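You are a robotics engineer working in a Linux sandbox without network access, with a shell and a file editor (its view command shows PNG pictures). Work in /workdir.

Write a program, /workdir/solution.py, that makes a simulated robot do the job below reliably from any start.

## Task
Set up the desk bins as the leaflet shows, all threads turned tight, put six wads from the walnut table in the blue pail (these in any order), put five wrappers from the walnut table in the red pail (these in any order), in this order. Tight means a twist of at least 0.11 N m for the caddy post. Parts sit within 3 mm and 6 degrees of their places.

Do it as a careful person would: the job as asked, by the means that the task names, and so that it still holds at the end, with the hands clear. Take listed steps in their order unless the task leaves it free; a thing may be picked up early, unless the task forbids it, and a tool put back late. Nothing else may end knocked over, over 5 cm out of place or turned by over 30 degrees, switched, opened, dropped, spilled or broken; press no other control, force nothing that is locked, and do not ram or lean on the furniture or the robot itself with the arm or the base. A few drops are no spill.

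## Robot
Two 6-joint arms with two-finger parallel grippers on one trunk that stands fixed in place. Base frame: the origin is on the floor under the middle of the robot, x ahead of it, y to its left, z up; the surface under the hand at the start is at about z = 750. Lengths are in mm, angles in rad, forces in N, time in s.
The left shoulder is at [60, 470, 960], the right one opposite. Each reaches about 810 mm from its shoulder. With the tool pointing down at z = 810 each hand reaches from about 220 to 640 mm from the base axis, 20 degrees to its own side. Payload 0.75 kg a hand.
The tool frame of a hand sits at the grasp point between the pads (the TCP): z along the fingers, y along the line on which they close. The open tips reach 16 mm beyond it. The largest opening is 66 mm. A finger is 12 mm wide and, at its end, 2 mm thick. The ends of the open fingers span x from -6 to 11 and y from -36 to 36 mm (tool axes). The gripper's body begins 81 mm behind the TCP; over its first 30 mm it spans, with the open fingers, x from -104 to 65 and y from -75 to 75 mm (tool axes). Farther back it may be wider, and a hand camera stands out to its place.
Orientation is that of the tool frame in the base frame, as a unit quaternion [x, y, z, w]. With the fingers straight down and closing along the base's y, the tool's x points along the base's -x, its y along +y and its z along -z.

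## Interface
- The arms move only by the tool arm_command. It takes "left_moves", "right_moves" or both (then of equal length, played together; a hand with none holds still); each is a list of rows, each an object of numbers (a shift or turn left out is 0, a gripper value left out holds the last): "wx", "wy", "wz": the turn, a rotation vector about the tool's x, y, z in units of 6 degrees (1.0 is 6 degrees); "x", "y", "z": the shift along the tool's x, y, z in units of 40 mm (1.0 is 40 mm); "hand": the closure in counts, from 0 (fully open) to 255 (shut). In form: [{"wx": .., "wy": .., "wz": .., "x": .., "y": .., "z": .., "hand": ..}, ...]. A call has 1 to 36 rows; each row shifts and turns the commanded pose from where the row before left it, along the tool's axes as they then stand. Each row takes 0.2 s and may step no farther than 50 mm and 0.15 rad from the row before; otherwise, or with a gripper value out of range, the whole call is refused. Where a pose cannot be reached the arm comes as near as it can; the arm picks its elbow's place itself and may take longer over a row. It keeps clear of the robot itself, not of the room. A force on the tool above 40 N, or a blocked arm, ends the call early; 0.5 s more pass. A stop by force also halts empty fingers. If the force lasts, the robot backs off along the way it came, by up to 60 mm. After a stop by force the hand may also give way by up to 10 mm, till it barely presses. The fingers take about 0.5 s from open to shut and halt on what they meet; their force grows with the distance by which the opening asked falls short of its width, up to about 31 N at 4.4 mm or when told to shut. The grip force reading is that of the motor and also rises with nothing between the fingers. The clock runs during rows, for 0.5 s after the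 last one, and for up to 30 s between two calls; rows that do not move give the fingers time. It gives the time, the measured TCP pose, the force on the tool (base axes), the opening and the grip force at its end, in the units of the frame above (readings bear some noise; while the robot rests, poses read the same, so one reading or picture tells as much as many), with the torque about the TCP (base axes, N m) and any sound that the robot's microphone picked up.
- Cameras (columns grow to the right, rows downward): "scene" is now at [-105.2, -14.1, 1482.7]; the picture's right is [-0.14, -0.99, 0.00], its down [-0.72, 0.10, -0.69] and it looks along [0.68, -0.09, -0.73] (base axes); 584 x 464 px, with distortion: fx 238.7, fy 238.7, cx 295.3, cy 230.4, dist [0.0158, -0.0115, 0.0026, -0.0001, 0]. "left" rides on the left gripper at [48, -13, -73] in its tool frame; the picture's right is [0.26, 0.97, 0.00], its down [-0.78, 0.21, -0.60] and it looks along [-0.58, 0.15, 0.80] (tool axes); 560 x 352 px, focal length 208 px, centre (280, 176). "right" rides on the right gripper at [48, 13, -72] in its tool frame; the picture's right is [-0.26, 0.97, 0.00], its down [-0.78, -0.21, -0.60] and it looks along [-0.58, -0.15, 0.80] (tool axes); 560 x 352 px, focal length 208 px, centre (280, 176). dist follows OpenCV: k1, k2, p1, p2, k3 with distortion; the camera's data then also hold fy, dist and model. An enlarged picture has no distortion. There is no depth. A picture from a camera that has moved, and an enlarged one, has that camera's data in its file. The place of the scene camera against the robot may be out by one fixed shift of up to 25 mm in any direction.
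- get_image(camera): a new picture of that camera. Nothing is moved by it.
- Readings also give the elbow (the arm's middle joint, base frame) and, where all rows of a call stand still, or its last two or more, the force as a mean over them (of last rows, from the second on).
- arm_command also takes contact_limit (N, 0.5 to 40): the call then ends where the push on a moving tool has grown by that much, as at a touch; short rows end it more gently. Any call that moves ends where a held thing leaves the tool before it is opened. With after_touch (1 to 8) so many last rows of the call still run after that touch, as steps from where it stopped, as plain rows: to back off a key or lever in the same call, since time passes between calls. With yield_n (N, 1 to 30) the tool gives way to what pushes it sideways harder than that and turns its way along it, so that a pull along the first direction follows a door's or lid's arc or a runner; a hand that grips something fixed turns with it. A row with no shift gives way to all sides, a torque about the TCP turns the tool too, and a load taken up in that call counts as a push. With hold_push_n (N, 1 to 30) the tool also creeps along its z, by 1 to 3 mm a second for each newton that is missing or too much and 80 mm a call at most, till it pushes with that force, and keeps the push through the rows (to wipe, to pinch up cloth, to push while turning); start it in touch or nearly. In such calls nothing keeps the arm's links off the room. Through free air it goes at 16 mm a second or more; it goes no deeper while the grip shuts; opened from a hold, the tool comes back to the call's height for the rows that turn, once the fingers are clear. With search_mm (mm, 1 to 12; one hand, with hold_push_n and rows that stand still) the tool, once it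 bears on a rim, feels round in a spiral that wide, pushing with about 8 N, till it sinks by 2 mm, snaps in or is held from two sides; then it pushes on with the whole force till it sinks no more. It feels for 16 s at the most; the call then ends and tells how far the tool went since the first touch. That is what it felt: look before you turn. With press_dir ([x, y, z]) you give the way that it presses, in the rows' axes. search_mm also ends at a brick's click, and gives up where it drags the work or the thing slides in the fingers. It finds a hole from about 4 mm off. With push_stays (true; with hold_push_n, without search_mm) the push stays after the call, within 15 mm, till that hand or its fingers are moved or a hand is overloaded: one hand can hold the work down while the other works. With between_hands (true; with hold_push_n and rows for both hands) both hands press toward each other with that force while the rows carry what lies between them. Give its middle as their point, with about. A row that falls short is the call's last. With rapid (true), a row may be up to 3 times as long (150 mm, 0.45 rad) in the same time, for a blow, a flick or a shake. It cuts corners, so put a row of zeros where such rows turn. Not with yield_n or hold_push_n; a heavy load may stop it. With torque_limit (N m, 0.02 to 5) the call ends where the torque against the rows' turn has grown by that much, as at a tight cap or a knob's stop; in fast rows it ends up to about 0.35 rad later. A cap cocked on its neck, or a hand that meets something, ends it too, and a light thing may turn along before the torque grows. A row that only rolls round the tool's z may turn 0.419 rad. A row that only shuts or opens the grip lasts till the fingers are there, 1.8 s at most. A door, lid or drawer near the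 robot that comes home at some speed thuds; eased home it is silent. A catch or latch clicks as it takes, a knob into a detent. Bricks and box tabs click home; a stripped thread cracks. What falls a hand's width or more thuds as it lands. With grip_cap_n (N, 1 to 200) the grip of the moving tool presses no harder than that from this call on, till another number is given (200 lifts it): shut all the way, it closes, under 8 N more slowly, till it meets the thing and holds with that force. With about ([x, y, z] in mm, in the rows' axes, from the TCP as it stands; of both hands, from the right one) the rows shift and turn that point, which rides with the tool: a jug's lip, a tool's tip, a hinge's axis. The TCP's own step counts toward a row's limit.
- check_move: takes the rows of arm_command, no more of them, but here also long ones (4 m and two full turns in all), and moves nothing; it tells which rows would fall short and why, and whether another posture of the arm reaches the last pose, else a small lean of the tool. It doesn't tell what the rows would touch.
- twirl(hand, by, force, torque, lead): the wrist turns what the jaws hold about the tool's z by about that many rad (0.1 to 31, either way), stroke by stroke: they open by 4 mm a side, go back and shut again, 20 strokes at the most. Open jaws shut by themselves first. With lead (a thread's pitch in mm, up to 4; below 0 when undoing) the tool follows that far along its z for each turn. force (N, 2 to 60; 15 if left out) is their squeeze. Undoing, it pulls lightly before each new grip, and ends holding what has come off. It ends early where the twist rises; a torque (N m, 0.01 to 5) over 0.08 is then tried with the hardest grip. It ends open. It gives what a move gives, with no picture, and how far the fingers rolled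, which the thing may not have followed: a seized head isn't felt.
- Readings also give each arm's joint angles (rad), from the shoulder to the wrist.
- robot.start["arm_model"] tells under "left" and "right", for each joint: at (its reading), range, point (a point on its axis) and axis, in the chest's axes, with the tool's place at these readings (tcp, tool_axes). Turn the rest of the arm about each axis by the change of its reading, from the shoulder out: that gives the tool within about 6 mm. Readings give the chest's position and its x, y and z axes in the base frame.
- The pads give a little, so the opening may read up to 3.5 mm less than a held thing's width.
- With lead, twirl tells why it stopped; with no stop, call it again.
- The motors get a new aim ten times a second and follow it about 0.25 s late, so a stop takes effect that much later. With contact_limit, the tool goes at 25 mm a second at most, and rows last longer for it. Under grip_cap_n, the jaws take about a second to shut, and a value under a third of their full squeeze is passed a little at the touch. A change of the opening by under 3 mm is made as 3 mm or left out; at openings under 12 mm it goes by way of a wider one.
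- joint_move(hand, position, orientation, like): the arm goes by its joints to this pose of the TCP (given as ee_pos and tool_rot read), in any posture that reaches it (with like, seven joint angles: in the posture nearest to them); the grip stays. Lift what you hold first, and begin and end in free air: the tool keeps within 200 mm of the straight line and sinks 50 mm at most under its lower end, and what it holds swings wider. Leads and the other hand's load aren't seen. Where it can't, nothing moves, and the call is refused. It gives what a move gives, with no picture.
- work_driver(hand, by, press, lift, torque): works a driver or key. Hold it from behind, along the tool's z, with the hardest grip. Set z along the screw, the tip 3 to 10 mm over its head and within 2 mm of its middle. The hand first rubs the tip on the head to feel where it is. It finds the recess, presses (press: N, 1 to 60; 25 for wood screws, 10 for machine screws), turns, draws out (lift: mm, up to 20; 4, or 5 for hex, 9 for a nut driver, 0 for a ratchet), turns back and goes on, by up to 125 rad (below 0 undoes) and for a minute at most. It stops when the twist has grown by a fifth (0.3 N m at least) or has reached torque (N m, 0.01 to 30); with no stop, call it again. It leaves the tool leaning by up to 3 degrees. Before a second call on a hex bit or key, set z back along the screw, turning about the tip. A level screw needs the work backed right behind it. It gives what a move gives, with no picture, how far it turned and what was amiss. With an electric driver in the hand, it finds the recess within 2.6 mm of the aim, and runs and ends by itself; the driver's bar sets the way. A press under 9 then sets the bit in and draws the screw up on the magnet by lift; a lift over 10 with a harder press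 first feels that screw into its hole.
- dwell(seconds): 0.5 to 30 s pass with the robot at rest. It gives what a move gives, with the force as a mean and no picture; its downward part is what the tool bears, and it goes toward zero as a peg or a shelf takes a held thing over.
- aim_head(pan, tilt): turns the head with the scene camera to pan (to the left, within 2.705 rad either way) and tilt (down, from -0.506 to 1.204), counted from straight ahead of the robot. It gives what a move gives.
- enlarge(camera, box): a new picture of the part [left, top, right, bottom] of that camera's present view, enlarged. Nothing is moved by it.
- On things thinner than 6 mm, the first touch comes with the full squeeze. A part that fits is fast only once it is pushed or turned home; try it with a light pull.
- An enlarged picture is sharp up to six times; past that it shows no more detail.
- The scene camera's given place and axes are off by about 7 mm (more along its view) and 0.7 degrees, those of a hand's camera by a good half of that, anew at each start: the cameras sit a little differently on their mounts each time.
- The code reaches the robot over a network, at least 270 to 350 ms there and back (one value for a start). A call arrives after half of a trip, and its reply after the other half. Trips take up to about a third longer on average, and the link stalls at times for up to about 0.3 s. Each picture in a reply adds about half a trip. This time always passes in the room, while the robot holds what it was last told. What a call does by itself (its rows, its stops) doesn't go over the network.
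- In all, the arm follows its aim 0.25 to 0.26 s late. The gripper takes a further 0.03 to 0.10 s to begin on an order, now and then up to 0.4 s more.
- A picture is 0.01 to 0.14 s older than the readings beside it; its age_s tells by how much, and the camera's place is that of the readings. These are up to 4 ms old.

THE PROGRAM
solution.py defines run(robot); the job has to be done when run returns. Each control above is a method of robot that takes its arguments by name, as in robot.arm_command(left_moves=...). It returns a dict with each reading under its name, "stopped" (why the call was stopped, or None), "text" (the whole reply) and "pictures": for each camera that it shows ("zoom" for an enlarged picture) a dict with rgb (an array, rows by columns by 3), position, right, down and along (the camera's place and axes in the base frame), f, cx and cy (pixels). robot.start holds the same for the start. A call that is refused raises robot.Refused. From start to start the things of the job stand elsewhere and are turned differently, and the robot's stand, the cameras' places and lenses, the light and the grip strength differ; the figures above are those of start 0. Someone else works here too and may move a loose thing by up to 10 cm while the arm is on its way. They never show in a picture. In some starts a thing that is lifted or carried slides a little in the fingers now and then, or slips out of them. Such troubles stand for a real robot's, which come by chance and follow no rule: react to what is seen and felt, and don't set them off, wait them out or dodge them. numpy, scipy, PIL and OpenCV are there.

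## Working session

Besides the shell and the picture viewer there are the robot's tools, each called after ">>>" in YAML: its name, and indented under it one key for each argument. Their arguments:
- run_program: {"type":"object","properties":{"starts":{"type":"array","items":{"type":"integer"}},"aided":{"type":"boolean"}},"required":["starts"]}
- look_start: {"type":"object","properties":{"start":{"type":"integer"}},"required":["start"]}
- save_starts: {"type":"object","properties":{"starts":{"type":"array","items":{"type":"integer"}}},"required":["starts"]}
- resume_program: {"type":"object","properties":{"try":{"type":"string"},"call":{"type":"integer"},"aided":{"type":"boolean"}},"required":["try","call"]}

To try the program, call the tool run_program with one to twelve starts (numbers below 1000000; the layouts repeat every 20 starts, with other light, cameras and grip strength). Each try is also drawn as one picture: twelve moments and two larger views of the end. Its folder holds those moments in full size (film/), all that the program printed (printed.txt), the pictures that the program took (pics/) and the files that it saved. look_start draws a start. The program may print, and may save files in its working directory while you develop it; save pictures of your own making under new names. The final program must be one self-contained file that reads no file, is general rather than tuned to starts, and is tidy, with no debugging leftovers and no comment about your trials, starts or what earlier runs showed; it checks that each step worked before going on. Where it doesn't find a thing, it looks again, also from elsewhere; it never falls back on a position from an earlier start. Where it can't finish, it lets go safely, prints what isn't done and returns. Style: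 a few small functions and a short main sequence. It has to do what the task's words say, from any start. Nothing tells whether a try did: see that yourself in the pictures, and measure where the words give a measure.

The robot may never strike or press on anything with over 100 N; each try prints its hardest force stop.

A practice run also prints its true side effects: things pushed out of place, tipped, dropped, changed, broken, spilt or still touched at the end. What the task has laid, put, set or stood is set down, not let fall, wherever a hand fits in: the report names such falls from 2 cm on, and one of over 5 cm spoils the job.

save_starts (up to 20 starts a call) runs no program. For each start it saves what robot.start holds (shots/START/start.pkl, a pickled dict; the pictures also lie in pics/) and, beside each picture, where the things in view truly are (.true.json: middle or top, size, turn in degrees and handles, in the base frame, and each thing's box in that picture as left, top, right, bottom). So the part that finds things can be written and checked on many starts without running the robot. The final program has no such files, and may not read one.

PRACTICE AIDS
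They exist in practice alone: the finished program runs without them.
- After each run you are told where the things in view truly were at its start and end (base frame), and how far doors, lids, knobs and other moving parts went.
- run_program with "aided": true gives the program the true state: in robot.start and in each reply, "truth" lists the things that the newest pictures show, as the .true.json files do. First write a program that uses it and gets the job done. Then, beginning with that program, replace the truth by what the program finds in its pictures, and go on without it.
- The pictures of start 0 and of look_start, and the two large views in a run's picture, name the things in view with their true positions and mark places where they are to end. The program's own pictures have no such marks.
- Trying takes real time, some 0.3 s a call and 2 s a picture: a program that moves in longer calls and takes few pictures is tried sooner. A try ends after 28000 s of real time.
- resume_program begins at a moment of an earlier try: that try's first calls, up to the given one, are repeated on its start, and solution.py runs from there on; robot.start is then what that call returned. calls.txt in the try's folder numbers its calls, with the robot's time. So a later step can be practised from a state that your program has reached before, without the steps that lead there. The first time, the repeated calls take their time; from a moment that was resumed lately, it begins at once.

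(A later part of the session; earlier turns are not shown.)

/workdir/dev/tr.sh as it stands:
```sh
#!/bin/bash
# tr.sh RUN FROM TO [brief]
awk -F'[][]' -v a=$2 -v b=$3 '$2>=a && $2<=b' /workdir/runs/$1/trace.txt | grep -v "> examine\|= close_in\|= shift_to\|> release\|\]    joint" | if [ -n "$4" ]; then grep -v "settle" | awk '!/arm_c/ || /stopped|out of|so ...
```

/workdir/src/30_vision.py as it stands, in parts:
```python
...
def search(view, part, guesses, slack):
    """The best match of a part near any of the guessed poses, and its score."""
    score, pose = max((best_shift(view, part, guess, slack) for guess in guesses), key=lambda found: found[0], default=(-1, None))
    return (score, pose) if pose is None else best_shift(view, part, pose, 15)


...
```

View /workdir/start0/pics/000_scene.png

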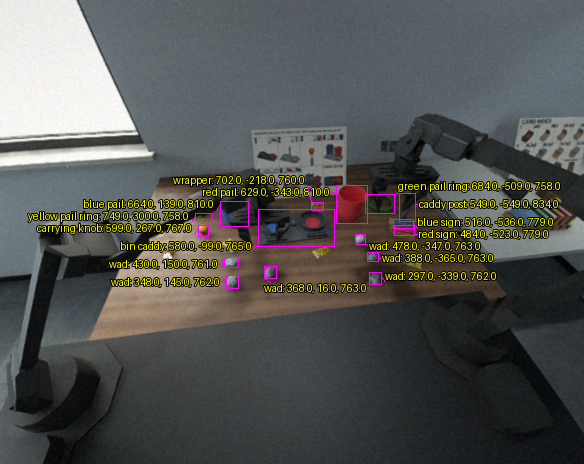

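```bash
cd /workdir && dev/tr.sh 055_start37 670 730 | cut -c1-190
```

```text
[670] arm_c r n=1 p=[330.2 -21.4 869.6] F=[-2.1 -1.8 -0.9] w=2.9 T=0.03 t=1109.3
[671] arm_c r n=1 p=[329.2 -21.8 870.1] F=[-1.2 -1.6 0.2] w=29.9 T=0.05 t=1110.5
[672] arm_c r n=4 p=[328. -25.2 911.5] F=[ 0.3 0.3 -2.5] w=29.9 T=0.02 t=1112.1
[672] = lead_to red pail . <[345.1 33. 758. ] y-81.9 t0.0> -> True 0.2s
[673] arm_c r n=15 p=[ 281.7 -516.6 1080.7] F=[ 3.4 -0.1 1.9] w=29.9 T=-0.02 t=1115.9
[674] > sight_owl red pail
[675] fit red pail <[343.4 32. 758. ] y-81.9 t0.0> d [-1.7 -1. 0. 0. 0. -0. ] share 0.97
[675] = sight_owl red pail -> True 0.0s
[675] > lead_to red pail . <[343.4 32. 758. ] y-81.9 t0.0>
[675] > close_in left red pail . <[-14.5 -54.3 113. ] y-15.0 t4.4>
[676] arm_c l n=1 p=[ 279.1 520. 1077.5] F=[-0.6 0.5 -0.6] w=66.0 T=-0.03 t=1119.0
[677] arm_c l n=15 p=[280.2 36.4 933.2] F=[ 0.3 -0.2 2.1] w=66.0 T=0.0 t=1122.8
[678] fit red pail <[343.2 31.9 758. ] y-78.7 t0.0> d [-0.3 -0.1 0. 0. -0. 0. ] share 0.96
[678] = examine left red pail -> True 0.0s
[679] arm_c l n=1 p=[280.2 36.5 931.4] F=[-0.8 1.9 0.5] w=29.9 T=0.03 t=1124.5
[680] arm_c l n=3 p=[280.3 36.6 897.1] F=[-0.2 0.2 1.8] w=29.9 T=0.01 t=1126.0
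[681] arm_c l n=11 p=[281.7 36.8 899. ] F=[-1.8 4.2 -1.4] w=29.9 T=-0.03 t=1129.0
[681] settle [-2.3 0.3 -0.1 -0.1 -0.1 -0.1] -> [-0.9 0.5 1.8 -0. 0.1 -0.1] 1
[682] arm_c l n=5 {'contact_limit': 10} p=[284.4 36.3 868. ] F=[-0.4 0. 1.7] w=29.9 T=0.02 t=1131.3
[683] arm_c l n=1 {'grip_cap_n': 200} p=[285.3 37.4 867.5] F=[-1.1 1.8 9.2] w=2.3 T=0.28 t=1132.5
[684] arm_c l n=2 p=[286.2 40.2 867.5] F=[ 0.4 -3. 3.4] w=2.1 T=0.34 t=1133.7
[685] arm_c l n=1 p=[286.3 40.6 867.5] F=[-1. 0.9 0.5] w=2.1 T=0.12 t=1134.7
[686] arm_c l n=1 p=[287.3 41.4 867.5] F=[ 0.4 0.4 -0.5] w=30.2 T=0.03 t=1135.9
[687] arm_c l n=4 p=[284.3 42. 909.7] F=[ 0.3 -0.7 -3. ] w=30.2 T=-0.05 t=1137.5
[687] = lead_to red pail . <[343.4 32. 758. ] y-81.9 t0.0> -> True 0.2s
[688] arm_c l n=16 p=[ 282.4 522.7 1080. ] F=[2.5 0.7 1.9] w=30.2 T=-0.01 t=1141.6
[689] > sight_owl red pail
[690] fit red pail <[345.2 32.8 758. ] y-81.9 t0.0> d [ 1.8 0.7 0. 0. 0. -0. ] share 0.98
[690] = sight_owl red pail -> True 0.0s
[690] checkpoint turn the owls to the front 690
[690] STEP lay the yellow ring on
[690] > pick_for yellow ring . left a(12, 4, 4)
[690] > close_in left yellow ring . <[-40.7 -40.7 19.1] y135.0 t10.0>
[691] arm_c l n=1 p=[ 279.6 520.1 1078. ] F=[ 0.1 -0.1 -0.1] w=66.0 T=0.0 t=1144.5
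[692] arm_c l n=9 p=[506.5 615.1 832.6] F=[-2.7 -0.7 1.6] w=66.0 T=-0.03 t=1147.3
[693] fit yellow ring <[555.2 661.9 750. ] y0.0 t0.0> d [-0.4 -0.1 0. -0. 0. 0. ] share 0.61
[693] = examine left yellow ring -> True 0.0s
[694] arm_c l n=1 p=[507.6 614.9 832.2] F=[-3.5 -2.6 0.8] w=34.1 T=0.0 t=1149.0
[695] arm_c l n=4 p=[507. 614.5 794. ] F=[0.3 0. 2.2] w=34.1 T=-0.06 t=1150.7
[696] arm_c l n=11 p=[506. 614.7 793.2] F=[-1.5 -0.6 -0.4] w=34.1 T=0.06 t=1153.7
[697] arm_c l n=11 p=[511.2 615.3 795.3] F=[1.9 0.9 0.7] w=34.1 T=-0.03 t=1156.7
[698] arm_c l n=11 p=[508.5 614.1 793.6] F=[-1.6 -1.1 0. ] w=34.1 T=0.04 t=1159.7
[698] settle [-1.9 -0.2 -0. 0.2 0.1 -0. ] -> [-0.4 -0.6 -0.5 -0. 0.2 0. ] 3
[699] arm_c l n=5 {'contact_limit': 10} p=[514.5 611.9 767.2] F=[-2.7 0.2 1.9] w=34.1 T=-0.03 t=1161.8
[700] arm_c l n=1 {'grip_cap_n': 200} p=[514.8 611.4 767. ] F=[-5.6 -0.8 6.7] w=8.1 T=0.03 t=1163.0
[701] arm_c l n=5 p=[515.3 611.2 779.7] F=[ 2.7 0.5 -2.5] w=8.1 T=0.04 t=1164.9
[701] > hook_in left <[320.4 192.5 866. ] y-111.9 t0.0> 12 -0.14
[701] > put_in left <[323.2 186.2 874.8] y-112.2 t8.0> 12 2 6
[702] arm_c l n=20 p=[300.4 242.9 926.5] F=[ 2.8 -3.4 -1. ] w=8.1 T=0.02 t=1169.9
[704] fit yellow ring <[324.7 192.5 905.7] y-112.0 t8.6> d [ 0.8 -1.5 5.1 -0. 0.9 -0. ] share 0.68
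[704] fit yellow ring <[326.7 190.3 905.8] y-111.7 t4.5> d [ 1.9 -3.6 5.4 -3.2 -1.9 0. ] share 0.94
[704] fit yellow ring <[326.7 190.3 905.8] y-110.4 t4.5> d [ 5.7 -1.9 5. 1.7 -12.9 0. ] share 0.94
[704] fit yellow ring <[326.7 190.3 905.8] y-113.0 t4.5> d [-1.9 -5.2 4.9 -8. 9.2 -0. ] share 0.94
[704] fit yellow ring <[323.5 191.3 905.5] y-108.5 t8.6> d [ 6.3 1. 3.3 9.4 -20.2 -0. ] share 0.68
[704] fit yellow ring <[326.7 190.3 905.8] y-114.5 t4.5> d [ -5.8 -6.7 3.4 -12.8 21.4 -0. ] share 0.93
[706] fit caddy <[317.7 111.3 750. ] y-82.0 t0.0> d [-0. -0. 0. 0. 0. -0.] share 0.72
[707] arm_c l n=2 p=[300.5 238.5 917.2] F=[-2.8 4.6 -0.3] w=8.1 T=0.03 t=1173.5
[708] arm_c l n=11 p=[301.4 238.8 916.6] F=[1.6 0.6 0.7] w=8.1 T=0.01 t=1176.5
[709] arm_c l n=11 p=[299.1 238.6 917.1] F=[-1.1 1.9 -0.6] w=8.1 T=0.04 t=1179.5
[710] arm_c l n=11 p=[298.8 238.7 916.8] F=[-1.1 2.1 -1.4] w=8.1 T=0.05 t=1182.5
[710] settle [1.5 1. 0. 0.2 0.3 0.7] -> [-0.2 1.2 -0.4 -0. -0. 0.3] 3
[711] arm_c l n=1 p=[299.2 238.4 914.5] F=[-2.7 6.2 1.1] w=7.8 T=0.11 t=1183.5
[711] > push_down left <[323.2 186.2 874.8] y-112.3 t8.0> 6 2
[712] arm_c l n=4 p=[299.1 239.1 904.4] F=[-0.8 3. 2.6] w=7.5 T=-0.02 t=1185.2
[713] arm_c l n=2 p=[299.5 238.4 905.3] F=[-2.8 5.3 -2.3] w=7.5 T=-0.01 t=1186.4
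[713] = push_down left <[323.2 186.2 874.8] y-112.3 t8.0> 6 2 -> 5.89 0.0s
[713] = put_in left <[323.2 186.2 874.8] y-112.2 t8.0> 12 2 6 -> <[323.2 186.2 874.8] y-112.3 t8.0> 0.7s
[714] arm_c l n=6 p=[292.8 244.1 906.2] F=[ 2. -3.4 -0.7] w=7.5 T=-0.03 t=1188.5
[715] arm_c l n=9 p=[290.3 244.7 894.4] F=[-2.6 1.3 11. ] w=7.5 T=-0.04 t=1191.1
[715] = hook_in left <[320.4 192.5 866. ] y-111.9 t0.0> 12 -0.14 -> <[320.4 192.5 866. ] y-112.0 t0.0> 0.8s
[715] > push_down left <[320.4 192.5 866. ] y-112.0 t0.0> 1 0
[716] arm_c l n=5 p=[290.8 244.7 894.1] F=[-10.7 10.4 31.1] w=7.5 T=0.0 t=1193.0
[717] arm_c l n=5 p=[291.1 244.5 894.2] F=[-10.2 10.2 26.4] w=7.5 T=0.07 t=1194.8
[717] = push_down left <[320.4 192.5 866. ] y-112.0 t0.0> 1 0 -> 13.44 0.0s
[719] fit yellow ring <[317.4 188.4 877.6] y-112.7 t0.8> d [ 0.6 -1.5 -1.8 0.1 -0.2 0. ] share 0.46
[719] fit yellow ring <[318.8 189.2 884.9] y-112.8 t6.0> d [ 0.9 -0.5 5.6 -4.9 -1.7 -0. ] share 0.93
[719] fit yellow ring <[318.8 189.2 884.9] y-112.7 t6.0> d [ 3.6 0.7 5.4 -0.2 -12.8 -0. ] share 0.93
[719] fit yellow ring <[318.8 189.2 884.9] y-112.8 t6.0> d [-1.8 -1.6 5.2 -9.5 9.3 0. ] share 0.93
[719] fit yellow ring <[316.3 189.8 884.2] y-111.8 t4.6> d [ 3.9 2.5 3.8 6.5 -20.6 0. ] share 0.74
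[719] fit yellow ring <[318.8 189.2 884.9] y-112.9 t6.0> d [ -4.5 -2.7 4. -14.4 21.4 0. ] share 0.93
[720] arm_c l n=6 p=[291.8 242.3 909.9] F=[-2.5 1.3 0. ] w=7.5 T=0.02 t=1198.0
[720] ## trouble lay_ring yellow ring : the yellow ring does not go all the way down
[720] checkpoint trouble 720
[720] > recover
[721] arm_c l n=1 p=[292. 242.3 910. ] F=[-2.7 0.8 0. ] w=7.5 T=0.04 t=1199.0
[725] fit caddy <[318.4 110.1 750. ] y-82.1 t0.0> d [ 0.7 -1.2 0. 0. 0. -0.1] share 0.80
[725] > pick_for yellow ring . left a(12, 4, 4)
[725] > hook_in left <[321.3 191.3 866. ] y-112.1 t0.0> 12 -0.14
[725] > put_in left <[324.2 184.9 874.8] y-112.4 t8.0> 12 2 6
[725] ! put_in the left arm has no clear way
[725] ! hook_in the left arm has no clear way
[725] ## trouble lay_ring yellow ring : the left arm has no clear way
[725] checkpoint trouble 725
[725] > recover
[726] arm_c l n=1 p=[292.2 242.1 910. ] F=[-0.9 1.1 0. ] w=7.5 T=0.04 t=1203.1
[730] fit caddy <[318.4 110.1 750. ] y-82.1 t0.0> d [0. 0. 0. 0. 0. 0.] share 0.80
[730] > pick_for yellow ring . left a(12, 4, 4)
[730] > hook_in left <[321.3 191.3 866. ] y-112.1 t0.0> 12 -0.14
[730] > put_in left <[324.2 185. 874.8] y-112.4 t8.0> 12 2 6
[730] ! put_in the left arm has no clear way
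[730] ! hook_in the left arm has no clear way
[730] ## trouble lay_ring yellow ring : the left arm has no clear way
[730] checkpoint trouble 730
[730] > recover
```

```bash
cd /workdir && cat runs/055_start39/printed.txt; grep -n "STEP" runs/055_start39/trace.txt; awk -F'[][]' '$2>=560 && $2<=800' runs/055_start39/trace.txt | grep -E "sight_owl|lead_to|trouble|STEP" | cut -c1-200
```

```text
[851] trouble owls_to_front 0.04 : the blue pail's owl does not come to the front
[982] DONE
1:[0] STEP look round
42:[50] STEP bring the caddy within reach
244:[178] STEP calibrate the arms
272:[202] STEP screw the post tight
745:[636] STEP snap the knob on
789:[668] STEP put the blue pail in
847:[704] STEP put the red pail in
898:[738] STEP turn the owls to the front
1153:[887] STEP lay the yellow ring on
1199:[921] STEP snap the yellow ring home
1216:[932] STEP lay the green ring on
1264:[968] STEP snap the green ring home
[636] STEP snap the knob on
[668] STEP put the blue pail in
[668] > sight_owl blue pail
[669] = sight_owl blue pail -> False 0.0s
[704] STEP put the red pail in
[704] > sight_owl red pail
[705] = sight_owl red pail -> True 0.0s
[738] STEP turn the owls to the front
[738] > sight_owl blue pail
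[739] = sight_owl blue pail -> False 0.0s
[739] > lead_to blue pail . <[379.2  58.  758. ] y-150.0 t0.0>
[751] = lead_to blue pail . <[379.2  58.  758. ] y-150.0 t0.0> -> True 0.2s
[753] > sight_owl blue pail
[754] = sight_owl blue pail -> False 0.0s
[754] > lead_to blue pail . <[377.5  56.6 758. ] y-150.0 t0.0>
[765] = lead_to blue pail . <[377.5  56.6 758. ] y-150.0 t0.0> -> True 0.2s
[767] > sight_owl blue pail
[768] = sight_owl blue pail -> False 0.0s
[768] > lead_to blue pail . <[376.2  56.2 758. ] y-150.0 t0.0>
[780] = lead_to blue pail . <[376.2  56.2 758. ] y-150.0 t0.0> -> True 0.2s
[782] > sight_owl blue pail
[783] = sight_owl blue pail -> False 0.0s
[783] > lead_to blue pail . <[376.1  56.6 758. ] y-150.0 t0.0>
[794] = lead_to blue pail . <[376.1  56.6 758. ] y-150.0 t0.0> -> True 0.2s
[796] > sight_owl blue pail
[797] = sight_owl blue pail -> False 0.0s
[797] > lead_to blue pail . <[375.   58.3 758. ] y-150.0 t0.0>
```

```bash
cd /workdir && dev/tr.sh 055_start39 738 887 | grep -v "settle\|n=11" | cut -c1-170 | head -120
```

```text
[738] fit red pail <[ 346.4 -101.3 758. ] y-100.8 t0.0> d [ 0.7 -2.4 0. 0. 0. 0. ] share 0.99
[738] checkpoint put the red pail in 738
[738] STEP turn the owls to the front
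[738] > sight_owl blue pail
[739] fit blue pail <[379.2 58. 758. ] y-100.8 t0.0> d [ 3.6 -0.2 0. 0. 0. 0. ] share 0.74
[739] = sight_owl blue pail -> False 0.0s
[739] > lead_to blue pail . <[379.2 58. 758. ] y-150.0 t0.0>
[739] > close_in left blue pail . <[ 14.5 -54.3 113. ] y15.0 t4.4>
[740] arm_c l n=1 p=[ 279.2 519.9 1076.9] F=[-1.1 0.6 0.6] w=66.1 T=-0.01 t=1291.6
[741] arm_c l n=14 p=[435.2 75.1 942.6] F=[-4.3 4.4 0.5] w=66.1 T=-0.02 t=1295.3
[742] fit blue pail <[377.6 57.9 758. ] y90.0 t0.0> d [-1.6 -0.2 0. -0. 0. 0. ] share 0.80
[742] = examine left blue pail -> True 0.0s
[743] arm_c l n=1 p=[436.7 73.6 942.2] F=[-1.7 0.2 -0.5] w=30.1 T=0.0 t=1297.1
[744] arm_c l n=4 p=[433. 73.7 897.9] F=[-3. 3.2 0. ] w=30.1 T=0.03 t=1298.8
[746] arm_c l n=5 {'contact_limit': 10} p=[432.2 71.5 871.8] F=[ 0.6 -0.2 2.7] w=30.1 T=-0.02 t=1304.3
[747] arm_c l n=1 {'grip_cap_n': 200} p=[432.1 71.5 871.4] F=[-0.9 0.9 5.7] w=2.0 T=0.02 t=1305.5
[748] arm_c l n=17 p=[338.4 96.9 872.8] F=[-3.5 4. 2.6] w=2.0 T=-0.19 t=1309.8
[749] arm_c l n=1 p=[338. 96. 872.9] F=[-0.7 0. 0.6] w=2.0 T=0.1 t=1311.0
[750] arm_c l n=1 p=[338.1 96.1 872.9] F=[-0.3 -0.2 -0.4] w=29.9 T=0.0 t=1312.2
[751] arm_c l n=4 p=[336.7 98.1 917. ] F=[ 0. -0.5 -2.2] w=29.9 T=0.01 t=1313.9
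[751] = lead_to blue pail . <[379.2 58. 758. ] y-150.0 t0.0> -> True 0.2s
[752] arm_c l n=13 p=[ 281.6 519.7 1079.9] F=[2.1 0.3 1.9] w=29.9 T=0.01 t=1317.5
[753] > sight_owl blue pail
[754] fit blue pail <[377.5 56.6 758. ] y-150.0 t0.0> d [-1.7 -1.4 0. 0. 0. 0. ] share 0.84
[754] = sight_owl blue pail -> False 0.0s
[754] > lead_to blue pail . <[377.5 56.6 758. ] y-150.0 t0.0>
[754] > close_in left blue pail . <[ 28.1 -48.7 113. ] y30.0 t4.4>
[755] arm_c l n=1 p=[ 280.4 519.6 1078.2] F=[0.4 0.2 1. ] w=65.9 T=0.04 t=1320.4
[756] arm_c l n=14 p=[427.3 86.7 942.3] F=[-4.3 4.6 -0.4] w=65.9 T=-0.01 t=1324.2
[757] fit blue pail <[376.3 56.3 758. ] y90.0 t0.0> d [-1.2 -0.3 0. -0. 0. 0. ] share 0.95
[757] = examine left blue pail -> True 0.0s
[758] arm_c l n=1 p=[428.3 85.7 942.3] F=[-2.2 0.7 0.4] w=29.9 T=0.0 t=1326.0
[759] arm_c l n=4 p=[426.4 85.7 898.9] F=[-1.3 2.1 1.1] w=29.9 T=0.02 t=1327.7
[760] arm_c l n=4 {'contact_limit': 10} p=[425.6 84.6 871.3] F=[-0.2 0.8 2.3] w=29.9 T=0.02 t=1329.7
[761] arm_c l n=1 {'grip_cap_n': 200} p=[425.2 84.4 870.6] F=[ 1.7 -1. 6.6] w=2.9 T=-0.04 t=1331.0
[762] arm_c l n=17 p=[327.2 83.8 872.2] F=[-2.5 4.6 0.4] w=2.9 T=0.02 t=1335.3
[763] arm_c l n=1 p=[327.1 83.8 872.3] F=[-0.9 0.5 -1.7] w=2.9 T=-0.02 t=1336.3
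[764] arm_c l n=1 p=[327.5 84.1 872.4] F=[ 0.6 -1.7 -0.3] w=29.9 T=-0.01 t=1337.6
[765] arm_c l n=4 p=[323.8 86.4 915.4] F=[ 0.9 -0.4 -2.8] w=29.9 T=-0.01 t=1339.3
[765] = lead_to blue pail . <[377.5 56.6 758. ] y-150.0 t0.0> -> True 0.2s
[766] arm_c l n=13 p=[ 280.9 517.5 1079. ] F=[3.1 1.1 1.1] w=29.9 T=0.02 t=1342.8
[767] > sight_owl blue pail
[768] fit blue pail <[376.2 56.2 758. ] y-150.0 t0.0> d [-1.3 -0.5 0. 0. 0. 0. ] share 0.83
[768] = sight_owl blue pail -> False 0.0s
[768] > lead_to blue pail . <[376.2 56.2 758. ] y-150.0 t0.0>
[768] > close_in left blue pail . <[ 28.1 -48.7 113. ] y30.0 t4.4>
[769] arm_c l n=1 p=[ 279.4 519.4 1076.6] F=[-0.4 0.2 -0.9] w=65.9 T=-0.02 t=1345.8
[770] arm_c l n=14 p=[428.1 89.7 942.7] F=[-4.1 4.7 0.1] w=65.9 T=0.0 t=1349.4
[771] fit blue pail <[374.5 55.7 758. ] y90.0 t0.0> d [-1.7 -0.4 0. -0. 0. -0. ] share 0.96
[771] = examine left blue pail -> True 0.0s
[772] arm_c l n=1 p=[428.5 89.2 942.7] F=[-3.2 2.9 0.3] w=29.9 T=-0.03 t=1351.2
[773] arm_c l n=4 p=[425.6 85.7 900.4] F=[ 0.8 -0.3 1. ] w=29.9 T=-0.01 t=1352.9
[775] arm_c l n=5 {'contact_limit': 10} p=[422.9 83.6 870.5] F=[-1.1 1.4 1.4] w=29.9 T=-0.01 t=1358.3
[776] arm_c l n=1 {'grip_cap_n': 200} p=[423. 83.9 869.5] F=[-0.1 0.2 3.9] w=2.0 T=0.14 t=1359.9
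[777] arm_c l n=17 p=[326.7 84.5 870.9] F=[-3.6 6.7 3.8] w=2.0 T=0.0 t=1364.3
[778] arm_c l n=1 p=[326.9 84.5 871.1] F=[ 0. -0.5 0. ] w=2.0 T=0.03 t=1365.4
[779] arm_c l n=1 p=[327.1 84.6 870.7] F=[ 2.7 -2.6 1.2] w=29.9 T=0.02 t=1366.7
[780] arm_c l n=4 p=[323.5 86.8 914. ] F=[ 0.4 -0.9 -2.7] w=29.9 T=0.0 t=1368.4
[780] = lead_to blue pail . <[376.2 56.2 758. ] y-150.0 t0.0> -> True 0.2s
[781] arm_c l n=13 p=[ 283.2 519.8 1079.8] F=[3.8 0.5 1.5] w=29.9 T=-0.01 t=1371.9
[782] > sight_owl blue pail
[783] fit blue pail <[376.1 56.6 758. ] y-150.0 t0.0> d [-0.1 0.5 0. 0. 0. 0. ] share 0.74
[783] = sight_owl blue pail -> False 0.0s
[783] > lead_to blue pail . <[376.1 56.6 758. ] y-150.0 t0.0>
[783] > close_in left blue pail . <[ 56.2 -0. 113. ] y-90.0 t4.4>
[784] arm_c l n=1 p=[ 281.3 519.7 1077.5] F=[1.1 0.6 0. ] w=65.9 T=0.02 t=1374.9
[785] arm_c l n=23 p=[373.8 117.8 941.9] F=[-2.5 3.9 0. ] w=65.9 T=0.01 t=1380.4
[786] fit blue pail <[375.4 56.5 758. ] y90.0 t0.0> d [-0.7 -0.2 0. -0. -0. -0. ] share 0.71
[786] = examine left blue pail -> True 0.0s
[787] arm_c l n=1 p=[374.7 116.9 942.2] F=[-0.4 0.9 1.1] w=29.9 T=-0.01 t=1382.2
[788] arm_c l n=4 p=[375. 113.4 900.6] F=[0.2 0.4 2. ] w=29.9 T=0.0 t=1383.9
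[789] arm_c l n=4 {'contact_limit': 10} p=[375.8 112.4 872.8] F=[-0.6 -0.5 2.3] w=29.9 T=-0.01 t=1385.9
[790] arm_c l n=1 {'grip_cap_n': 200} p=[375.3 112.3 872.4] F=[-2. 1.8 5.2] w=2.9 T=-0.03 t=1387.2
[791] arm_c l n=17 p=[324.6 26.1 872.2] F=[-2.5 4.7 -0.1] w=2.9 T=-0.03 t=1391.5
[792] arm_c l n=1 p=[324.8 26.2 872.7] F=[ 1.2 -1.6 -1.3] w=2.9 T=-0.02 t=1392.6
[793] arm_c l n=1 p=[325.2 26.4 872.8] F=[0.4 0.2 0.3] w=29.9 T=-0.03 t=1393.8
[794] arm_c l n=4 p=[323.3 26. 914.1] F=[ 0.8 -2.3 -2.5] w=29.9 T=-0.01 t=1395.5
[794] = lead_to blue pail . <[376.1 56.6 758. ] y-150.0 t0.0> -> True 0.2s
[795] arm_c l n=15 p=[ 283. 518.8 1080.3] F=[3.3 1.2 1. ] w=29.9 T=-0.02 t=1399.5
[796] > sight_owl blue pail
[797] fit blue pail <[375. 58.3 758. ] y-150.0 t0.0> d [-1.1 1.6 0. 0. 0. 0. ] share 0.83
[797] = sight_owl blue pail -> False 0.0s
[797] > lead_to blue pail . <[375. 58.3 758. ] y-150.0 t0.0>
[797] > close_in left blue pail . <[ 14.5 -54.3 113. ] y15.0 t4.4>
[798] arm_c l n=1 p=[ 280.2 519.5 1078.2] F=[-0.9 0.6 0.5] w=65.9 T=0.02 t=1402.5
[799] arm_c l n=14 p=[431.9 74.9 939.5] F=[-4.6 3.5 -0.2] w=65.9 T=-0.02 t=1406.2
[800] fit blue pail <[373.4 58.2 758. ] y90.0 t0.0> d [-1.6 -0.1 0. -0. 0. -0. ] share 0.97
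[800] = examine left blue pail -> True 0.0s
[801] arm_c l n=1 p=[433.2 73.5 939.3] F=[ 0.1 -0.2 1.3] w=29.9 T=-0.02 t=1408.1
[802] arm_c l n=4 p=[430.6 73.5 899.1] F=[ 0.5 -0.4 1. ] w=29.9 T=-0.01 t=1409.8
[803] arm_c l n=4 {'contact_limit': 10} p=[428.3 72.8 871.8] F=[0.7 0.5 1.7] w=29.9 T=0.0 t=1411.8
[804] arm_c l n=1 {'grip_cap_n': 200} p=[428.3 72.4 870.9] F=[ 1.5 -2.5 4.7] w=2.2 T=0.32 t=1413.0
[805] arm_c l n=17 p=[336.2 98.3 872.8] F=[-2.3 3.4 -0.3] w=2.0 T=0.04 t=1417.3
[806] arm_c l n=1 p=[336.1 98.7 872.4] F=[-0.7 1.9 -1.3] w=2.0 T=-0.02 t=1418.4
[807] arm_c l n=1 p=[336.7 97.9 872.7] F=[ 0.9 -1.5 -0.3] w=30.1 T=-0.02 t=1419.7
[808] arm_c l n=4 p=[333.9 101.5 915.8] F=[ 0.7 -1.1 -2. ] w=30.1 T=-0.01 t=1421.3
[808] = lead_to blue pail . <[375. 58.3 758. ] y-150.0 t0.0> -> True 0.2s
[809] arm_c l n=13 p=[ 282.7 519.7 1081.6] F=[1.8 0.6 1.4] w=30.1 T=0.05 t=1424.9
[810] > sight_owl blue pail
[811] fit blue pail <[375.1 58.1 758. ] y-150.0 t0.0> d [ 0.1 -0.2 0. 0. 0. 0. ] share 0.83
[811] = sight_owl blue pail -> False 0.0s
[811] > lead_to blue pail . <[375.1 58.1 758. ] y-150.0 t0.0>
[811] > close_in left blue pail . <[ 14.5 -54.3 113. ] y15.0 t4.4>
[812] arm_c l n=1 p=[ 279.6 520.1 1077.7] F=[-0.2 0.5 0.7] w=66.1 T=0.04 t=1428.0
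[813] arm_c l n=14 p=[431.8 72.9 941. ] F=[-4.3 4.5 -1. ] w=66.1 T=-0.02 t=1431.8
[814] fit blue pail <[373.5 57.8 758. ] y90.0 t0.0> d [-1.6 -0.2 0. -0. 0. -0. ] share 0.99
[814] = examine left blue pail -> True 0.0s
[815] arm_c l n=1 p=[432.4 72. 941. ] F=[-4.7 4.9 -0.3] w=30.1 T=0.03 t=1433.8
[816] arm_c l n=4 p=[430.4 72.7 899.2] F=[-0.1 -0.7 1.1] w=30.1 T=0.02 t=1435.5
[817] arm_c l n=4 {'contact_limit': 10} p=[428.2 72.1 871.2] F=[1.2 0. 1.6] w=30.1 T=-0.02 t=1437.5
[818] arm_c l n=1 {'grip_cap_n': 200} p=[428. 72.3 870.3] F=[-1.1 1.8 2.9] w=2.9 T=0.05 t=1438.7
[819] arm_c l n=17 p=[335.7 97. 871.4] F=[-2.4 4.6 0.7] w=2.9 T=0.02 t=1443.0
[820] arm_c l n=1 p=[335.6 96.9 871.5] F=[ 1.1 -1.1 -0.7] w=2.9 T=-0.03 t=1444.1
[821] arm_c l n=1 p=[335.8 97.1 871.4] F=[ 1.1 -0.3 1.1] w=29.9 T=0.01 t=1445.4
[822] arm_c l n=4 p=[333.1 100.9 915.1] F=[ 1. -2. -2.7] w=29.9 T=-0.02 t=1447.2
[822] = lead_to blue pail . <[375.1 58.1 758. ] y-150.0 t0.0> -> True 0.2s
[823] arm_c l n=13 p=[ 283.7 518.9 1081. ] F=[3.1 0.4 1.2] w=29.9 T=0.03 t=1450.8
[824] > sight_owl blue pail
[825] fit blue pail <[375. 57.1 758. ] y-150.0 t0.0> d [-0.1 -1. 0. 0. 0. 0. ] share 0.74
[825] = sight_owl blue pail -> False 0.0s
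```

```bash
cd /workdir && W=330 dev/pic.py 055_start39:739,754,768,783,797,811,825,839,855 5 2>&1 | tail -3; grep enlarge runs/055_start39/calls.txt | awk '$1>735 && $1<890 {printf $1" "}'
```

```text
    L=[(255*(cv2.imread(P[calls.index(int(c))])/255.)**.75).astype(np.uint8)]
                          ~~~~~~~~~~~^^^^^^^^
ValueError: 839 is not in list
736 737 738 739 742 754 757 768 771 783 786 797 800 811 814 825 828 840 843 854 855 856 857 858 859 862 873 876 887 
```

```bash
cd /workdir && W=330 dev/pic.py 055_start39:739,754,768,783,797,811,825,840,854,859,873,887 4 2>&1 | tail -3
```

```text
(no output)
```

View /tmp/m.png

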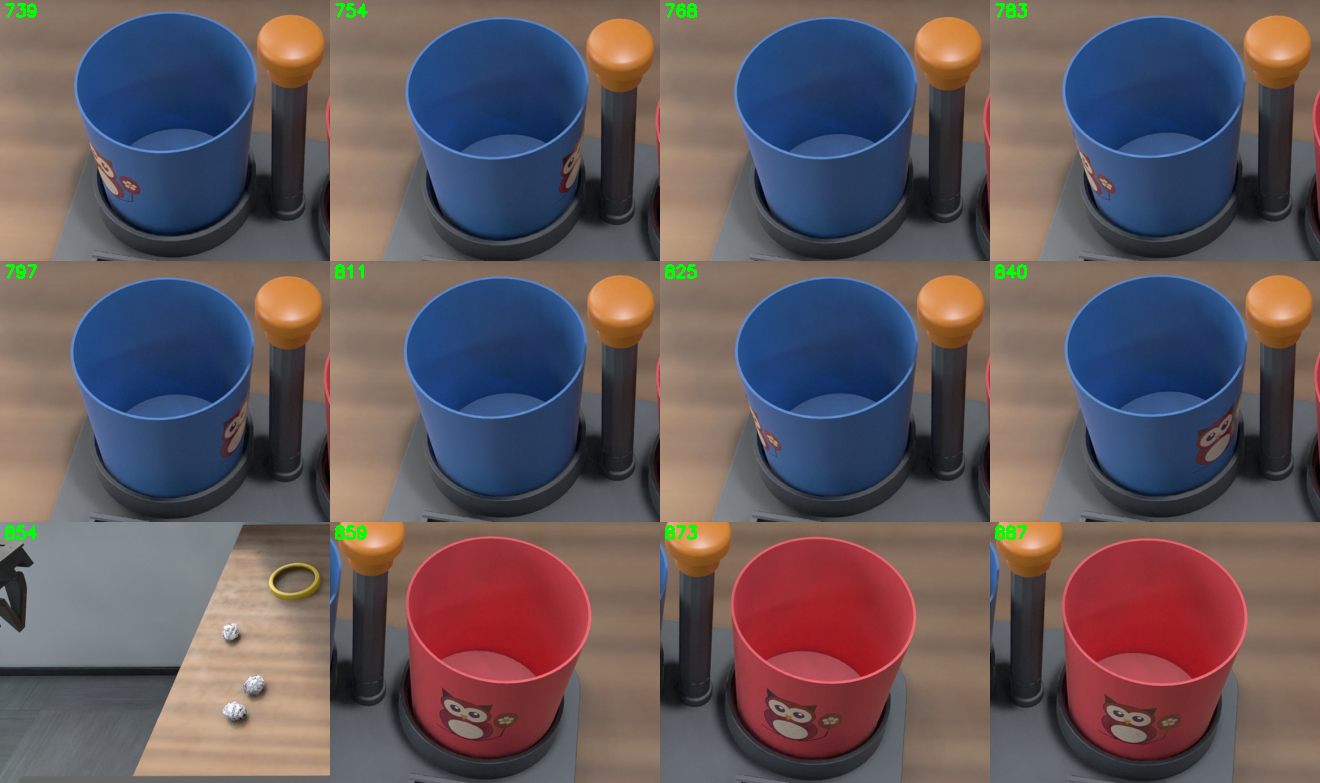

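```bash
cd /workdir && for s in 36 37 38 39; do echo == $s; awk '/> screw_tight/{f=1} /> release/{if(f)exit} f' runs/055_start$s/trace.txt | python3 -c "
import sys,re
out=[];k=0
for l in sys.stdin:
    if 'holds_twist' in l and '>' in l[:12]:
        k+=1
        if k>2: break
        out.append('\n HOLD')
    m=re.search(r'n=(\d+).*F=\[(.*?)\] w=([\d.]+) T=([-\d.]+)',l)
    if m: out.append((f'n{m[1]}:' if m[1] not in '2' else '')+m[4]+(f'(w{m[3]})' if not 18.5<float(m[3])<21 else '')+('*' if 'stopped' in l else ''))
print(' '.join(out))
"; done; grep -h "post" runs/055_start3*/*.txt | grep -i "turn\|twist\|tight" | grep -v "screw_tight\|STEP\|checkpoint" | head
```

```text
== 36
n20:0.02 n1:0.04(w35.5) n16:0.01(w35.5) n1:-0.03 n21:0.05 n1:0.02(w35.5) n16:-0.04(w35.5) n1:0.0 n21:0.0 n1:0.01(w35.7) n16:-0.02(w35.7) n1:-0.01 n21:0.03 n1:0.0(w35.7) n16:-0.02(w35.7) n1:0.0 n21:-0.14* 
 HOLD n5:-0.08 n3:0.07 n3:0.1 n3:0.15 n3:0.17 0.2 0.21 0.24 0.22 0.21 0.25 n3:0.34 n3:0.36 n3:0.42 n3:0.36 n3:0.32 n3:0.31 n3:0.26 n3:0.3 n3:0.29 n3:0.34 n3:0.39 n3:0.42 n3:0.34 0.28 0.3 0.34 0.35 0.38 0.41 0.34 n1:-0.11 n9:-0.15* 
 HOLD n5:-0.13 n3:0.08 n3:0.22 n3:0.2 n3:0.24 n3:0.28 n3:0.25 n3:0.35 n3:0.36 n3:0.36 n3:0.31 n3:0.26 n3:0.27 n3:0.32 n3:0.38 n3:0.4 n3:0.43 n3:0.38 n3:0.32 n3:0.23 n3:0.27 n3:0.31 n3:0.37 n3:0.4 n3:0.4 n3:0.3 n3:0.36 n3:0.27 n3:0.29 n3:0.33 n3:0.38 n1:-0.12 n6:-0.23* n1:-0.03(w35.5) n13:-0.01(w35.5) n1:-0.07
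== 37
n20:0.01 n1:0.01(w35.6) n16:-0.02(w35.6) n1:0.03 n21:0.01 n1:0.01(w35.6) n16:-0.02(w35.6) n1:0.05 n21:0.03 n1:0.0(w35.6) n16:0.0(w35.6) n1:0.0 n21:0.01 n1:-0.01(w35.6) n16:0.05(w35.6) n1:-0.04 n21:-0.06* 
 HOLD n5:-0.12 n3:0.09 0.1 0.08 0.13 0.17 0.19 0.18 0.18 n3:0.23 n3:0.18 n3:0.26 n3:0.3 n3:0.33 n3:0.34 n3:0.36 n3:0.38 n3:0.21 n3:0.33 n3:0.36 n3:0.35 n3:0.14 0.34 0.43 0.32 0.22 0.3 0.45 n3:0.32 n3:0.31 n3:0.3 n1:-0.14 n9:-0.22(w16.1)* 
 HOLD n5:-0.14(w16.1) n3:0.09(w16.1) n3:0.16(w16.1) n3:0.24(w15.9) n3:0.12(w15.6) n3:0.17(w15.3) n3:0.21(w15.1) n3:0.42(w15.1) n3:0.43(w14.8) n3:0.21(w14.6) n3:0.23(w14.3) n3:0.29(w14.0) n3:0.29(w13.8) n3:0.35(w13.8) n3:0.38(w13.5) n3:0.43(w13.3) n3:0.47(w13.0) n3:0.37(w13.0) n3:0.31(w12.7) n3:0.41(w12.5) n3:0.36(w12.2) n3:0.38(w12.0) n3:0.47(w11.7) n3:0.46(w11.7) n3:0.36(w11.4) n3:0.34(w11.2) n3:0.38(w10.9) n3:0.45(w10.9) n3:0.42(w10.7) n3:0.47(w10.4) n3:0.46(w10.1) -0.15(w10.1) n5:-0.07(w9.4)* n1:0.03(w36.4) n13:-0.07(w36.1) n1:0.0(w0.0)
== 38
n20:0.06 n1:0.01(w35.7) n16:-0.03(w35.7) n1:-0.03 n21:-0.03 n1:-0.01(w35.7) n16:0.04(w35.7) n1:-0.05 n21:0.02 n1:0.02(w35.5) n16:-0.01(w35.5) n1:-0.05 n21:0.04 n1:-0.01(w35.5) n16:-0.02(w35.5) n1:-0.01 n21:-0.15* 
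 HOLD n5:-0.12 0.11 0.15 0.19 0.24 0.22 0.19 n3:0.19 n3:0.22 n3:0.32 n3:0.26 n3:0.25 n3:0.25 n3:0.29 n3:0.29 n3:0.33 n3:0.32 n3:0.33 n3:0.28 n3:0.24 0.26 0.27 0.33 0.33 0.33 0.31 0.3 n3:0.23 n3:0.24 n3:0.3 n3:0.27 n1:-0.07 n9:-0.21* 
 HOLD n5:-0.16 n3:0.15 n3:0.17 n3:0.22 n3:0.21 n3:0.24 n3:0.25 n3:0.25 n3:0.3 0.34 n3:0.34 n3:0.32 n3:0.27 n3:0.19 n3:0.21 n3:0.25 n3:0.3 n3:0.35 n3:0.35 n3:0.36 n3:0.27 n3:0.23 n3:0.26 n3:0.27 n3:0.34 n3:0.35 n3:0.35 n3:0.33 n3:0.22 n3:0.3 n3:0.31 n1:-0.16 n5:-0.18* n1:-0.05(w36.1) n13:0.01(w36.1) n1:-0.02
== 39
n20:-0.01 n1:0.0(w35.6) n16:0.02(w35.6) n1:-0.03 n21:0.04 n1:-0.02(w35.6) n16:-0.04(w35.6) n1:-0.03 n21:0.04 n1:-0.04(w35.6) n16:0.02(w35.6) n1:-0.03 n21:0.01 n1:-0.01(w35.6) n16:-0.03(w35.6) n1:-0.06 n21:0.04* 
 HOLD n5:-0.04 n3:0.18 n3:0.18 0.18 0.21 0.2 0.22 0.26 0.33 0.35 n3:0.27 n3:0.29 n3:0.27 n3:0.31 n3:0.26 n3:0.32 n3:0.35 n3:0.34 n3:0.27 n3:0.27 n3:0.23 n3:0.29 n3:0.3 0.32 0.35 0.31 0.33 0.27 0.21 n3:0.23 n3:0.34 n1:0.02 n9:-0.2* 
 HOLD n5:-0.19 n3:0.09 n3:0.18 n3:0.21 n3:0.23 n3:0.31 n3:0.28 n3:0.23 n3:0.24 n3:0.32 n3:0.34 n3:0.33 n3:0.34 n3:0.29 n3:0.27 n3:0.27 n3:0.28 n3:0.33 n3:0.32 n3:0.34 n3:0.29 n3:0.27 n3:0.29 n3:0.22 n3:0.3 n3:0.37 n3:0.34 n3:0.37 n3:0.32 n3:0.32 n3:0.24 n1:-0.14 n5:-0.19* n1:0.01(w35.6) n13:0.02(w35.6) n1:-0.01
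```

```bash
cd /workdir && dev/tr.sh 055_start36 150 230 | awk '/STEP screw/{f=1} f' | head -70 | cut -c1-200; ls runs/055_start36 | grep -v "fit\|state"
```

```text
[223] STEP screw the post tight
[223] > pick_for post . right a(12, 4, 4)
[223] > close_in right post . <[ 0. 0. 92.] y-75.0 t0.0>
[224] arm_c r n=14 p=[ 373.8 -351.4 915.1] F=[1.1 0.2 1.4] w=65.9 T=-0.04 t=439.6
[225] fit post <[ 374.6 -358.4 758. ] y0.0 t0.0> d [-0.7 1.6 -0. -0. 0. 0. ] share 0.70
[225] = examine right post -> True 0.0s
[226] arm_c r n=1 p=[ 373.5 -351.4 912.3] F=[-1.1 -1.2 0.7] w=46.0 T=0.01 t=441.3
[227] arm_c r n=3 p=[ 372.9 -350.7 877.9] F=[1. 0.5 2.4] w=46.0 T=0.0 t=442.8
[227] settle [-0.3 0.2 -0.5 -0.1 0.4 0.1] -> [-0.3 0.2 -0.5 -0.1 0.4 0.1] 0
[228] arm_c r n=4 {'contact_limit': 10} p=[ 372.5 -350.9 849.4] F=[1.1 1. 1.9] w=46.0 T=0.01 t=444.8
[229] arm_c r n=1 {'grip_cap_n': 200} p=[ 372.8 -351.2 848.9] F=[1. 0. 8.2] w=20.5 T=0.0 t=446.5
[230] arm_c r n=5 p=[ 371.6 -351.9 863.3] F=[ 0.5 0.7 -3.4] w=20.5 T=0.01 t=448.3
calls.txt
film
film.png
pics
printed.txt
solution.py
trace.txt
```

```bash
cd /workdir && for r in runs/05[2-5]_start* runs/049*; do echo -n "$r: "; awk '/> put_in right/{f=1} /> screw_tight/{if(f)exit} f' $r/trace.txt | grep "fit post" | tail -1 | cut -c1-140; echo; done | grep -v "^$"; awk '/STEP screw/{f=1} /> holds_twist/{if(f)exit} f' runs/055_start37/trace.txt | sed 's/ \+/ /g' | cut -c1-170
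```

```text
runs/052_start36: 
runs/052_start37: [144]   fit post <[361.2   2.7 791.1] y-48.1 t0.4> d [ 1.4  0.6 -2.9 -0.1 -0.3 -0. ] share 0.74
runs/052_start38: [254]   fit post <[356.   -7.  796.8] y73.8 t3.1> d [-1.5 -1.1 -1.4 -0.5  3.   0. ] share 0.57
runs/052_start39: 
runs/053_start36: 
runs/053_start37: 
runs/053_start38: 
runs/053_start39: 
runs/054_start36: 
runs/054_start37: 
runs/054_start38: 
runs/054_start39: 
runs/055_start36: [234]   fit post <[378.9  11.9 800.7] y108.4 t13.9> d [-12.7  -3.3  -3.8  -4.6  10.7   0. ] share 0.40
runs/055_start37: [166]   fit post <[354.6  -4.3 792.6] y-154.1 t0.2> d [ 0.1 -0.6 -2.7 -0.3 -0.  -0. ] share 0.83
runs/055_start38: [251]   fit post <[370.9  21.1 795.8] y77.4 t21.6> d [-11.8   3.6  -6.    0.    3.8  -0. ] share 0.26
runs/055_start39: [214]   fit post <[375.4   7.6 798. ] y-121.1 t25.7> d [-12.7   9.1  -6.    5.    2.4  -0. ] share 0.26
runs/049_start32: [197]   fit post <[358.8   2.2 792.4] y-124.8 t4.8> d [ 2.3  1.1 -3.5  1.8 -4.5  0. ] share 0.63
runs/049_start33: [198]   fit post <[356.2  -2.8 794.8] y65.2 t1.0> d [ 0.5 -2.5 -1.  -0.6 -0.7  0. ] share 0.63
runs/049_start34: [201]   fit post <[357.6   6.4 794.3] y-88.9 t1.6> d [ 0.3 -0.8 -0.6 -0.2 -1.6 -0. ] share 0.68
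runs/049_start35: [233]   fit post <[360.2  -0.8 793.5] y-163.8 t1.5> d [ 1.2 -0.5 -2.5 -0.3 -1.4 -0. ] share 0.75
[155] STEP screw the post tight
[155] > pick_for post . right a(12, 4, 4)
[155] > close_in right post . <[ 0. 0. 92.] y180.0 t0.0>
[156] arm_c r n=10 p=[ 508.6 -313.8 917.2] F=[-1.3 -0.3 1.2] w=66.0 T=0.01 t=307.3
[156] > examine right post
[157] fit post <[ 520.6 -309.5 758. ] y0.0 t0.0> d [ 0.9 0. -0. -0. 0. 0. ] share 1.00
[157] = examine right post -> True 0.0s
[158] arm_c r n=1 p=[ 508.7 -313.6 915.7] F=[-1.7 -1.3 -0.1] w=46.0 T=0.04 t=309.0
[159] arm_c r n=3 p=[ 511.4 -312.5 878.6] F=[ 0.6 -0.7 1.6] w=46.0 T=0.0 t=310.4
[159] settle [-0.5 0. 0.5 0. 0.2 -0.2] -> [-0.5 0. 0.5 0. 0.2 -0.2] 0
[160] arm_c r n=4 {'contact_limit': 10} p=[ 510.7 -312.1 850. ] F=[0.4 0.5 1.6] w=46.0 T=0.03 t=312.3
[161] arm_c r n=1 {'grip_cap_n': 200} p=[ 510.9 -312.2 849.3] F=[-1.9 -0.2 3.8] w=20.8 T=-0.04 t=314.0
[161] = close_in right post . <[ 0. 0. 92.] y180.0 t0.0> -> True 0.1s
[162] arm_c r n=6 p=[ 509.5 -313.3 861.8] F=[ 0.6 0.8 -3.2] w=20.8 T=-0.03 t=316.0
[163] arm_c r n=6 p=[ 510.3 -313.1 911.4] F=[ 0.7 0.3 -3. ] w=20.8 T=0.05 t=318.0
[163] > put_in right <[355.5 -2.3 766. ] y-154.1 t0.0> 14
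[164] arm_c r n=28 p=[347.7 -1.9 886.6] F=[0.2 0.7 0.3] w=20.8 T=0.02 t=324.5
[166] fit post <[354.6 -4.3 792.6] y-154.1 t0.2> d [ 0.1 -0.6 -2.7 -0.3 -0. -0. ] share 0.83
[168] fit caddy <[341.4 -2.4 750. ] y-89.0 t0.0> d [-0.1 0.1 0. 0. 0. 0. ] share 0.92
[169] arm_c r n=1 p=[348.7 -0.1 880. ] F=[0.3 0.4 1.5] w=20.8 T=-0.01 t=327.6
[169] settle [-0.2 -0.1 0.6 0.1 -0.1 0.2] -> [-0.2 -0.1 0.6 0.1 -0.1 0.2] 0
[170] arm_c r n=1 p=[349. 0.4 879.5] F=[-0.6 -2.5 1.2] w=20.8 T=-0.02 t=328.6
[170] > push_down right <[355.4 -2.2 766. ] y-154.0 t0.0> 6 3
[171] arm_c r n=5 p=[348.6 -0.2 865.5] F=[0. 0.1 5.1] w=20.8 T=-0.02 t=330.5
[172] arm_c r n=1 p=[348.7 -0.2 865.5] F=[1.2 3.3 6.5] w=20.8 T=-0.04 t=331.5
[172] = push_down right <[355.4 -2.2 766. ] y-154.0 t0.0> 6 3 -> 6.13 0.0s
[172] = put_in right <[355.5 -2.3 766. ] y-154.1 t0.0> 14 -> <[355.4 -2.2 766. ] y-154.0 t0.0> 0.3s
[172] > screw_tight right
[173] arm_c r n=20 {'torque_limit': 0.06} p=[347.5 -0.2 864.9] F=[-2. -4. -2.1] w=20.8 T=0.01 t=338.7
[174] arm_c r n=1 p=[347.6 -0.3 865.3] F=[-3.9 -5.8 -0.6] w=35.6 T=0.01 t=339.7
[175] arm_c r n=16 p=[347.5 -0.7 863.2] F=[0.8 1.8 0.9] w=35.6 T=-0.02 t=343.7
[176] arm_c r n=1 p=[347.6 -0.9 863.2] F=[-2.1 -2.7 -0.2] w=20.8 T=0.03 t=344.9
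[177] arm_c r n=21 {'torque_limit': 0.06} p=[346.9 -1.5 862.3] F=[ 0.2 -0.6 0.1] w=20.8 T=0.01 t=353.5
[178] arm_c r n=1 p=[347.1 -1.3 862. ] F=[-1.3 -1.8 -0.7] w=35.6 T=0.01 t=354.7
[179] arm_c r n=16 p=[348.1 -0. 864. ] F=[-1.7 -1.5 -0.7] w=35.6 T=-0.02 t=358.8
[180] arm_c r n=1 p=[348.4 -0.4 864. ] F=[-1. -4. 0.9] w=20.8 T=0.05 t=360.0
[181] arm_c r n=21 {'torque_limit': 0.06} p=[347.2 -1.1 862.8] F=[1. 0.3 0.1] w=20.8 T=0.03 t=365.4
[182] arm_c r n=1 p=[347.5 -0.5 862.6] F=[-1.2 -2.2 0.2] w=35.6 T=0.0 t=366.6
[183] arm_c r n=16 p=[347. -2. 861.1] F=[-0.3 0.2 -0.5] w=35.6 T=0.0 t=370.9
[184] arm_c r n=1 p=[348. -1.8 861.3] F=[1.9 3.8 3. ] w=20.5 T=0.0 t=372.1
[185] arm_c r n=21 {'torque_limit': 0.06} p=[346.7 -1.1 860.9] F=[ 0.9 2. -0.2] w=20.5 T=0.01 t=379.5
[186] arm_c r n=1 p=[346.9 -0.8 859.8] F=[1.9 4.1 1.4] w=35.6 T=-0.01 t=380.7
[187] arm_c r n=16 p=[347.8 -0.4 863.2] F=[0.3 0.4 0.2] w=35.6 T=0.05 t=384.7
[188] arm_c r n=1 p=[348.5 -0.9 863.2] F=[2.1 4.8 3.5] w=20.5 T=-0.04 t=385.9
[189] arm_c r n=21 {'torque_limit': 0.06} p=[348.3 -3.5 862.6] F=[-0.9 -0.5 -0.7] w=20.5 T=-0.06 t=389.8 stopped in row 10 (right hand): the torque grew by the amount ask
```

```bash
cd /workdir && for r in runs/05[2-5]_start* runs/049*; do echo "$r: "; awk '/> put_in right/{f=1} /> screw_tight/{if(f)exit} f' $r/trace.txt | grep "fit post\|= push_down" | sed 's/ \+/ /g; s/.*fit post <[^y]*y[-0-9.]* //; s/.*= push_down.*->/PD/' | tr '\n' '|' | cut -c1-400; echo; done | grep -v "^$"
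```

```text
runs/052_start36: 
runs/052_start37: 
t0.4> d [ 1.4 0.6 -2.9 -0.1 -0.3 -0. ] share 0.74|PD 5.15 0.0s|
runs/052_start38: 
t3.1> d [-1.5 -1.1 -1.4 -0.5 3. 0. ] share 0.57|PD 5.18 0.0s|
runs/052_start39: 
runs/053_start36: 
runs/053_start37: 
runs/053_start38: 
runs/053_start39: 
runs/054_start36: 
runs/054_start37: 
runs/054_start38: 
runs/054_start39: 
runs/055_start36: 
t0.3> d [ 0.1 -0.8 1.3 0.1 -0. 0. ] share 0.68|t2.1> d [ 0.8 -0.2 0.8 1.2 -1.5 0. ] share 0.67|t1.5> d [11.1 10.3 -5. 7.9 -9.6 0. ] share 0.55|t2.0> d [-14.8 -10.7 -1.2 -5.5 8.6 -0. ] share 0.62|t28.1> d [-2.6 10.9 16.7 0.6 4.2 -0. ] share 0.36|t13.9> d [-12.7 -3.3 -3.8 -4.6 10.7 0. ] share 0.40|PD 5.97 0.0s|
runs/055_start37: 
t0.2> d [ 0.1 -0.6 -2.7 -0.3 -0. -0. ] share 0.83|PD 6.13 0.0s|
runs/055_start38: 
t0.3> d [-0.4 -1.2 -2.9 -0.1 0.3 -0. ] share 0.51|t8.9> d [ 3.1 0.6 -5. 2.6 -8.6 -0. ] share 0.36|t4.4> d [ 4.4 11.3 -9.1 9.3 -13.6 0. ] share 0.39|t6.7> d [-4.4 -9.6 -4. -5.3 3.6 0. ] share 0.41|t25.6> d [ 1.4 15.5 11.7 3.7 2.3 -0. ] share 0.33|t21.6> d [-11.8 3.6 -6. 0. 3.8 -0. ] share 0.26|PD 3.89 0.0s|
runs/055_start39: 
t0.4> d [ 0.1 -0.6 -1.2 0.4 0.1 0. ] share 0.64|t0.7> d [-0. 0.2 -0.4 0.6 -0.5 -0. ] share 0.60|t0.6> d [ 16.9 9.2 -2.4 6.2 -11. -0. ] share 0.61|t4.5> d [-5.8 -9.2 -1.3 -5.3 6.1 0. ] share 0.60|t31.3> d [-9.2 8.9 14.7 3. 8. -0. ] share 0.44|t25.7> d [-12.7 9.1 -6. 5. 2.4 -0. ] share 0.26|PD 5.62 0.0s|
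runs/049_start32: 
t4.8> d [ 2.3 1.1 -3.5 1.8 -4.5 0. ] share 0.63|PD 3.10 0.0s|
runs/049_start33: 
t1.0> d [ 0.5 -2.5 -1. -0.6 -0.7 0. ] share 0.63|PD 4.65 0.0s|
runs/049_start34: 
t1.6> d [ 0.3 -0.8 -0.6 -0.2 -1.6 -0. ] share 0.68|PD 4.80 0.0s|
runs/049_start35: 
t1.5> d [ 1.2 -0.5 -2.5 -0.3 -1.4 -0. ] share 0.75|PD 6.85 0.0s|
```

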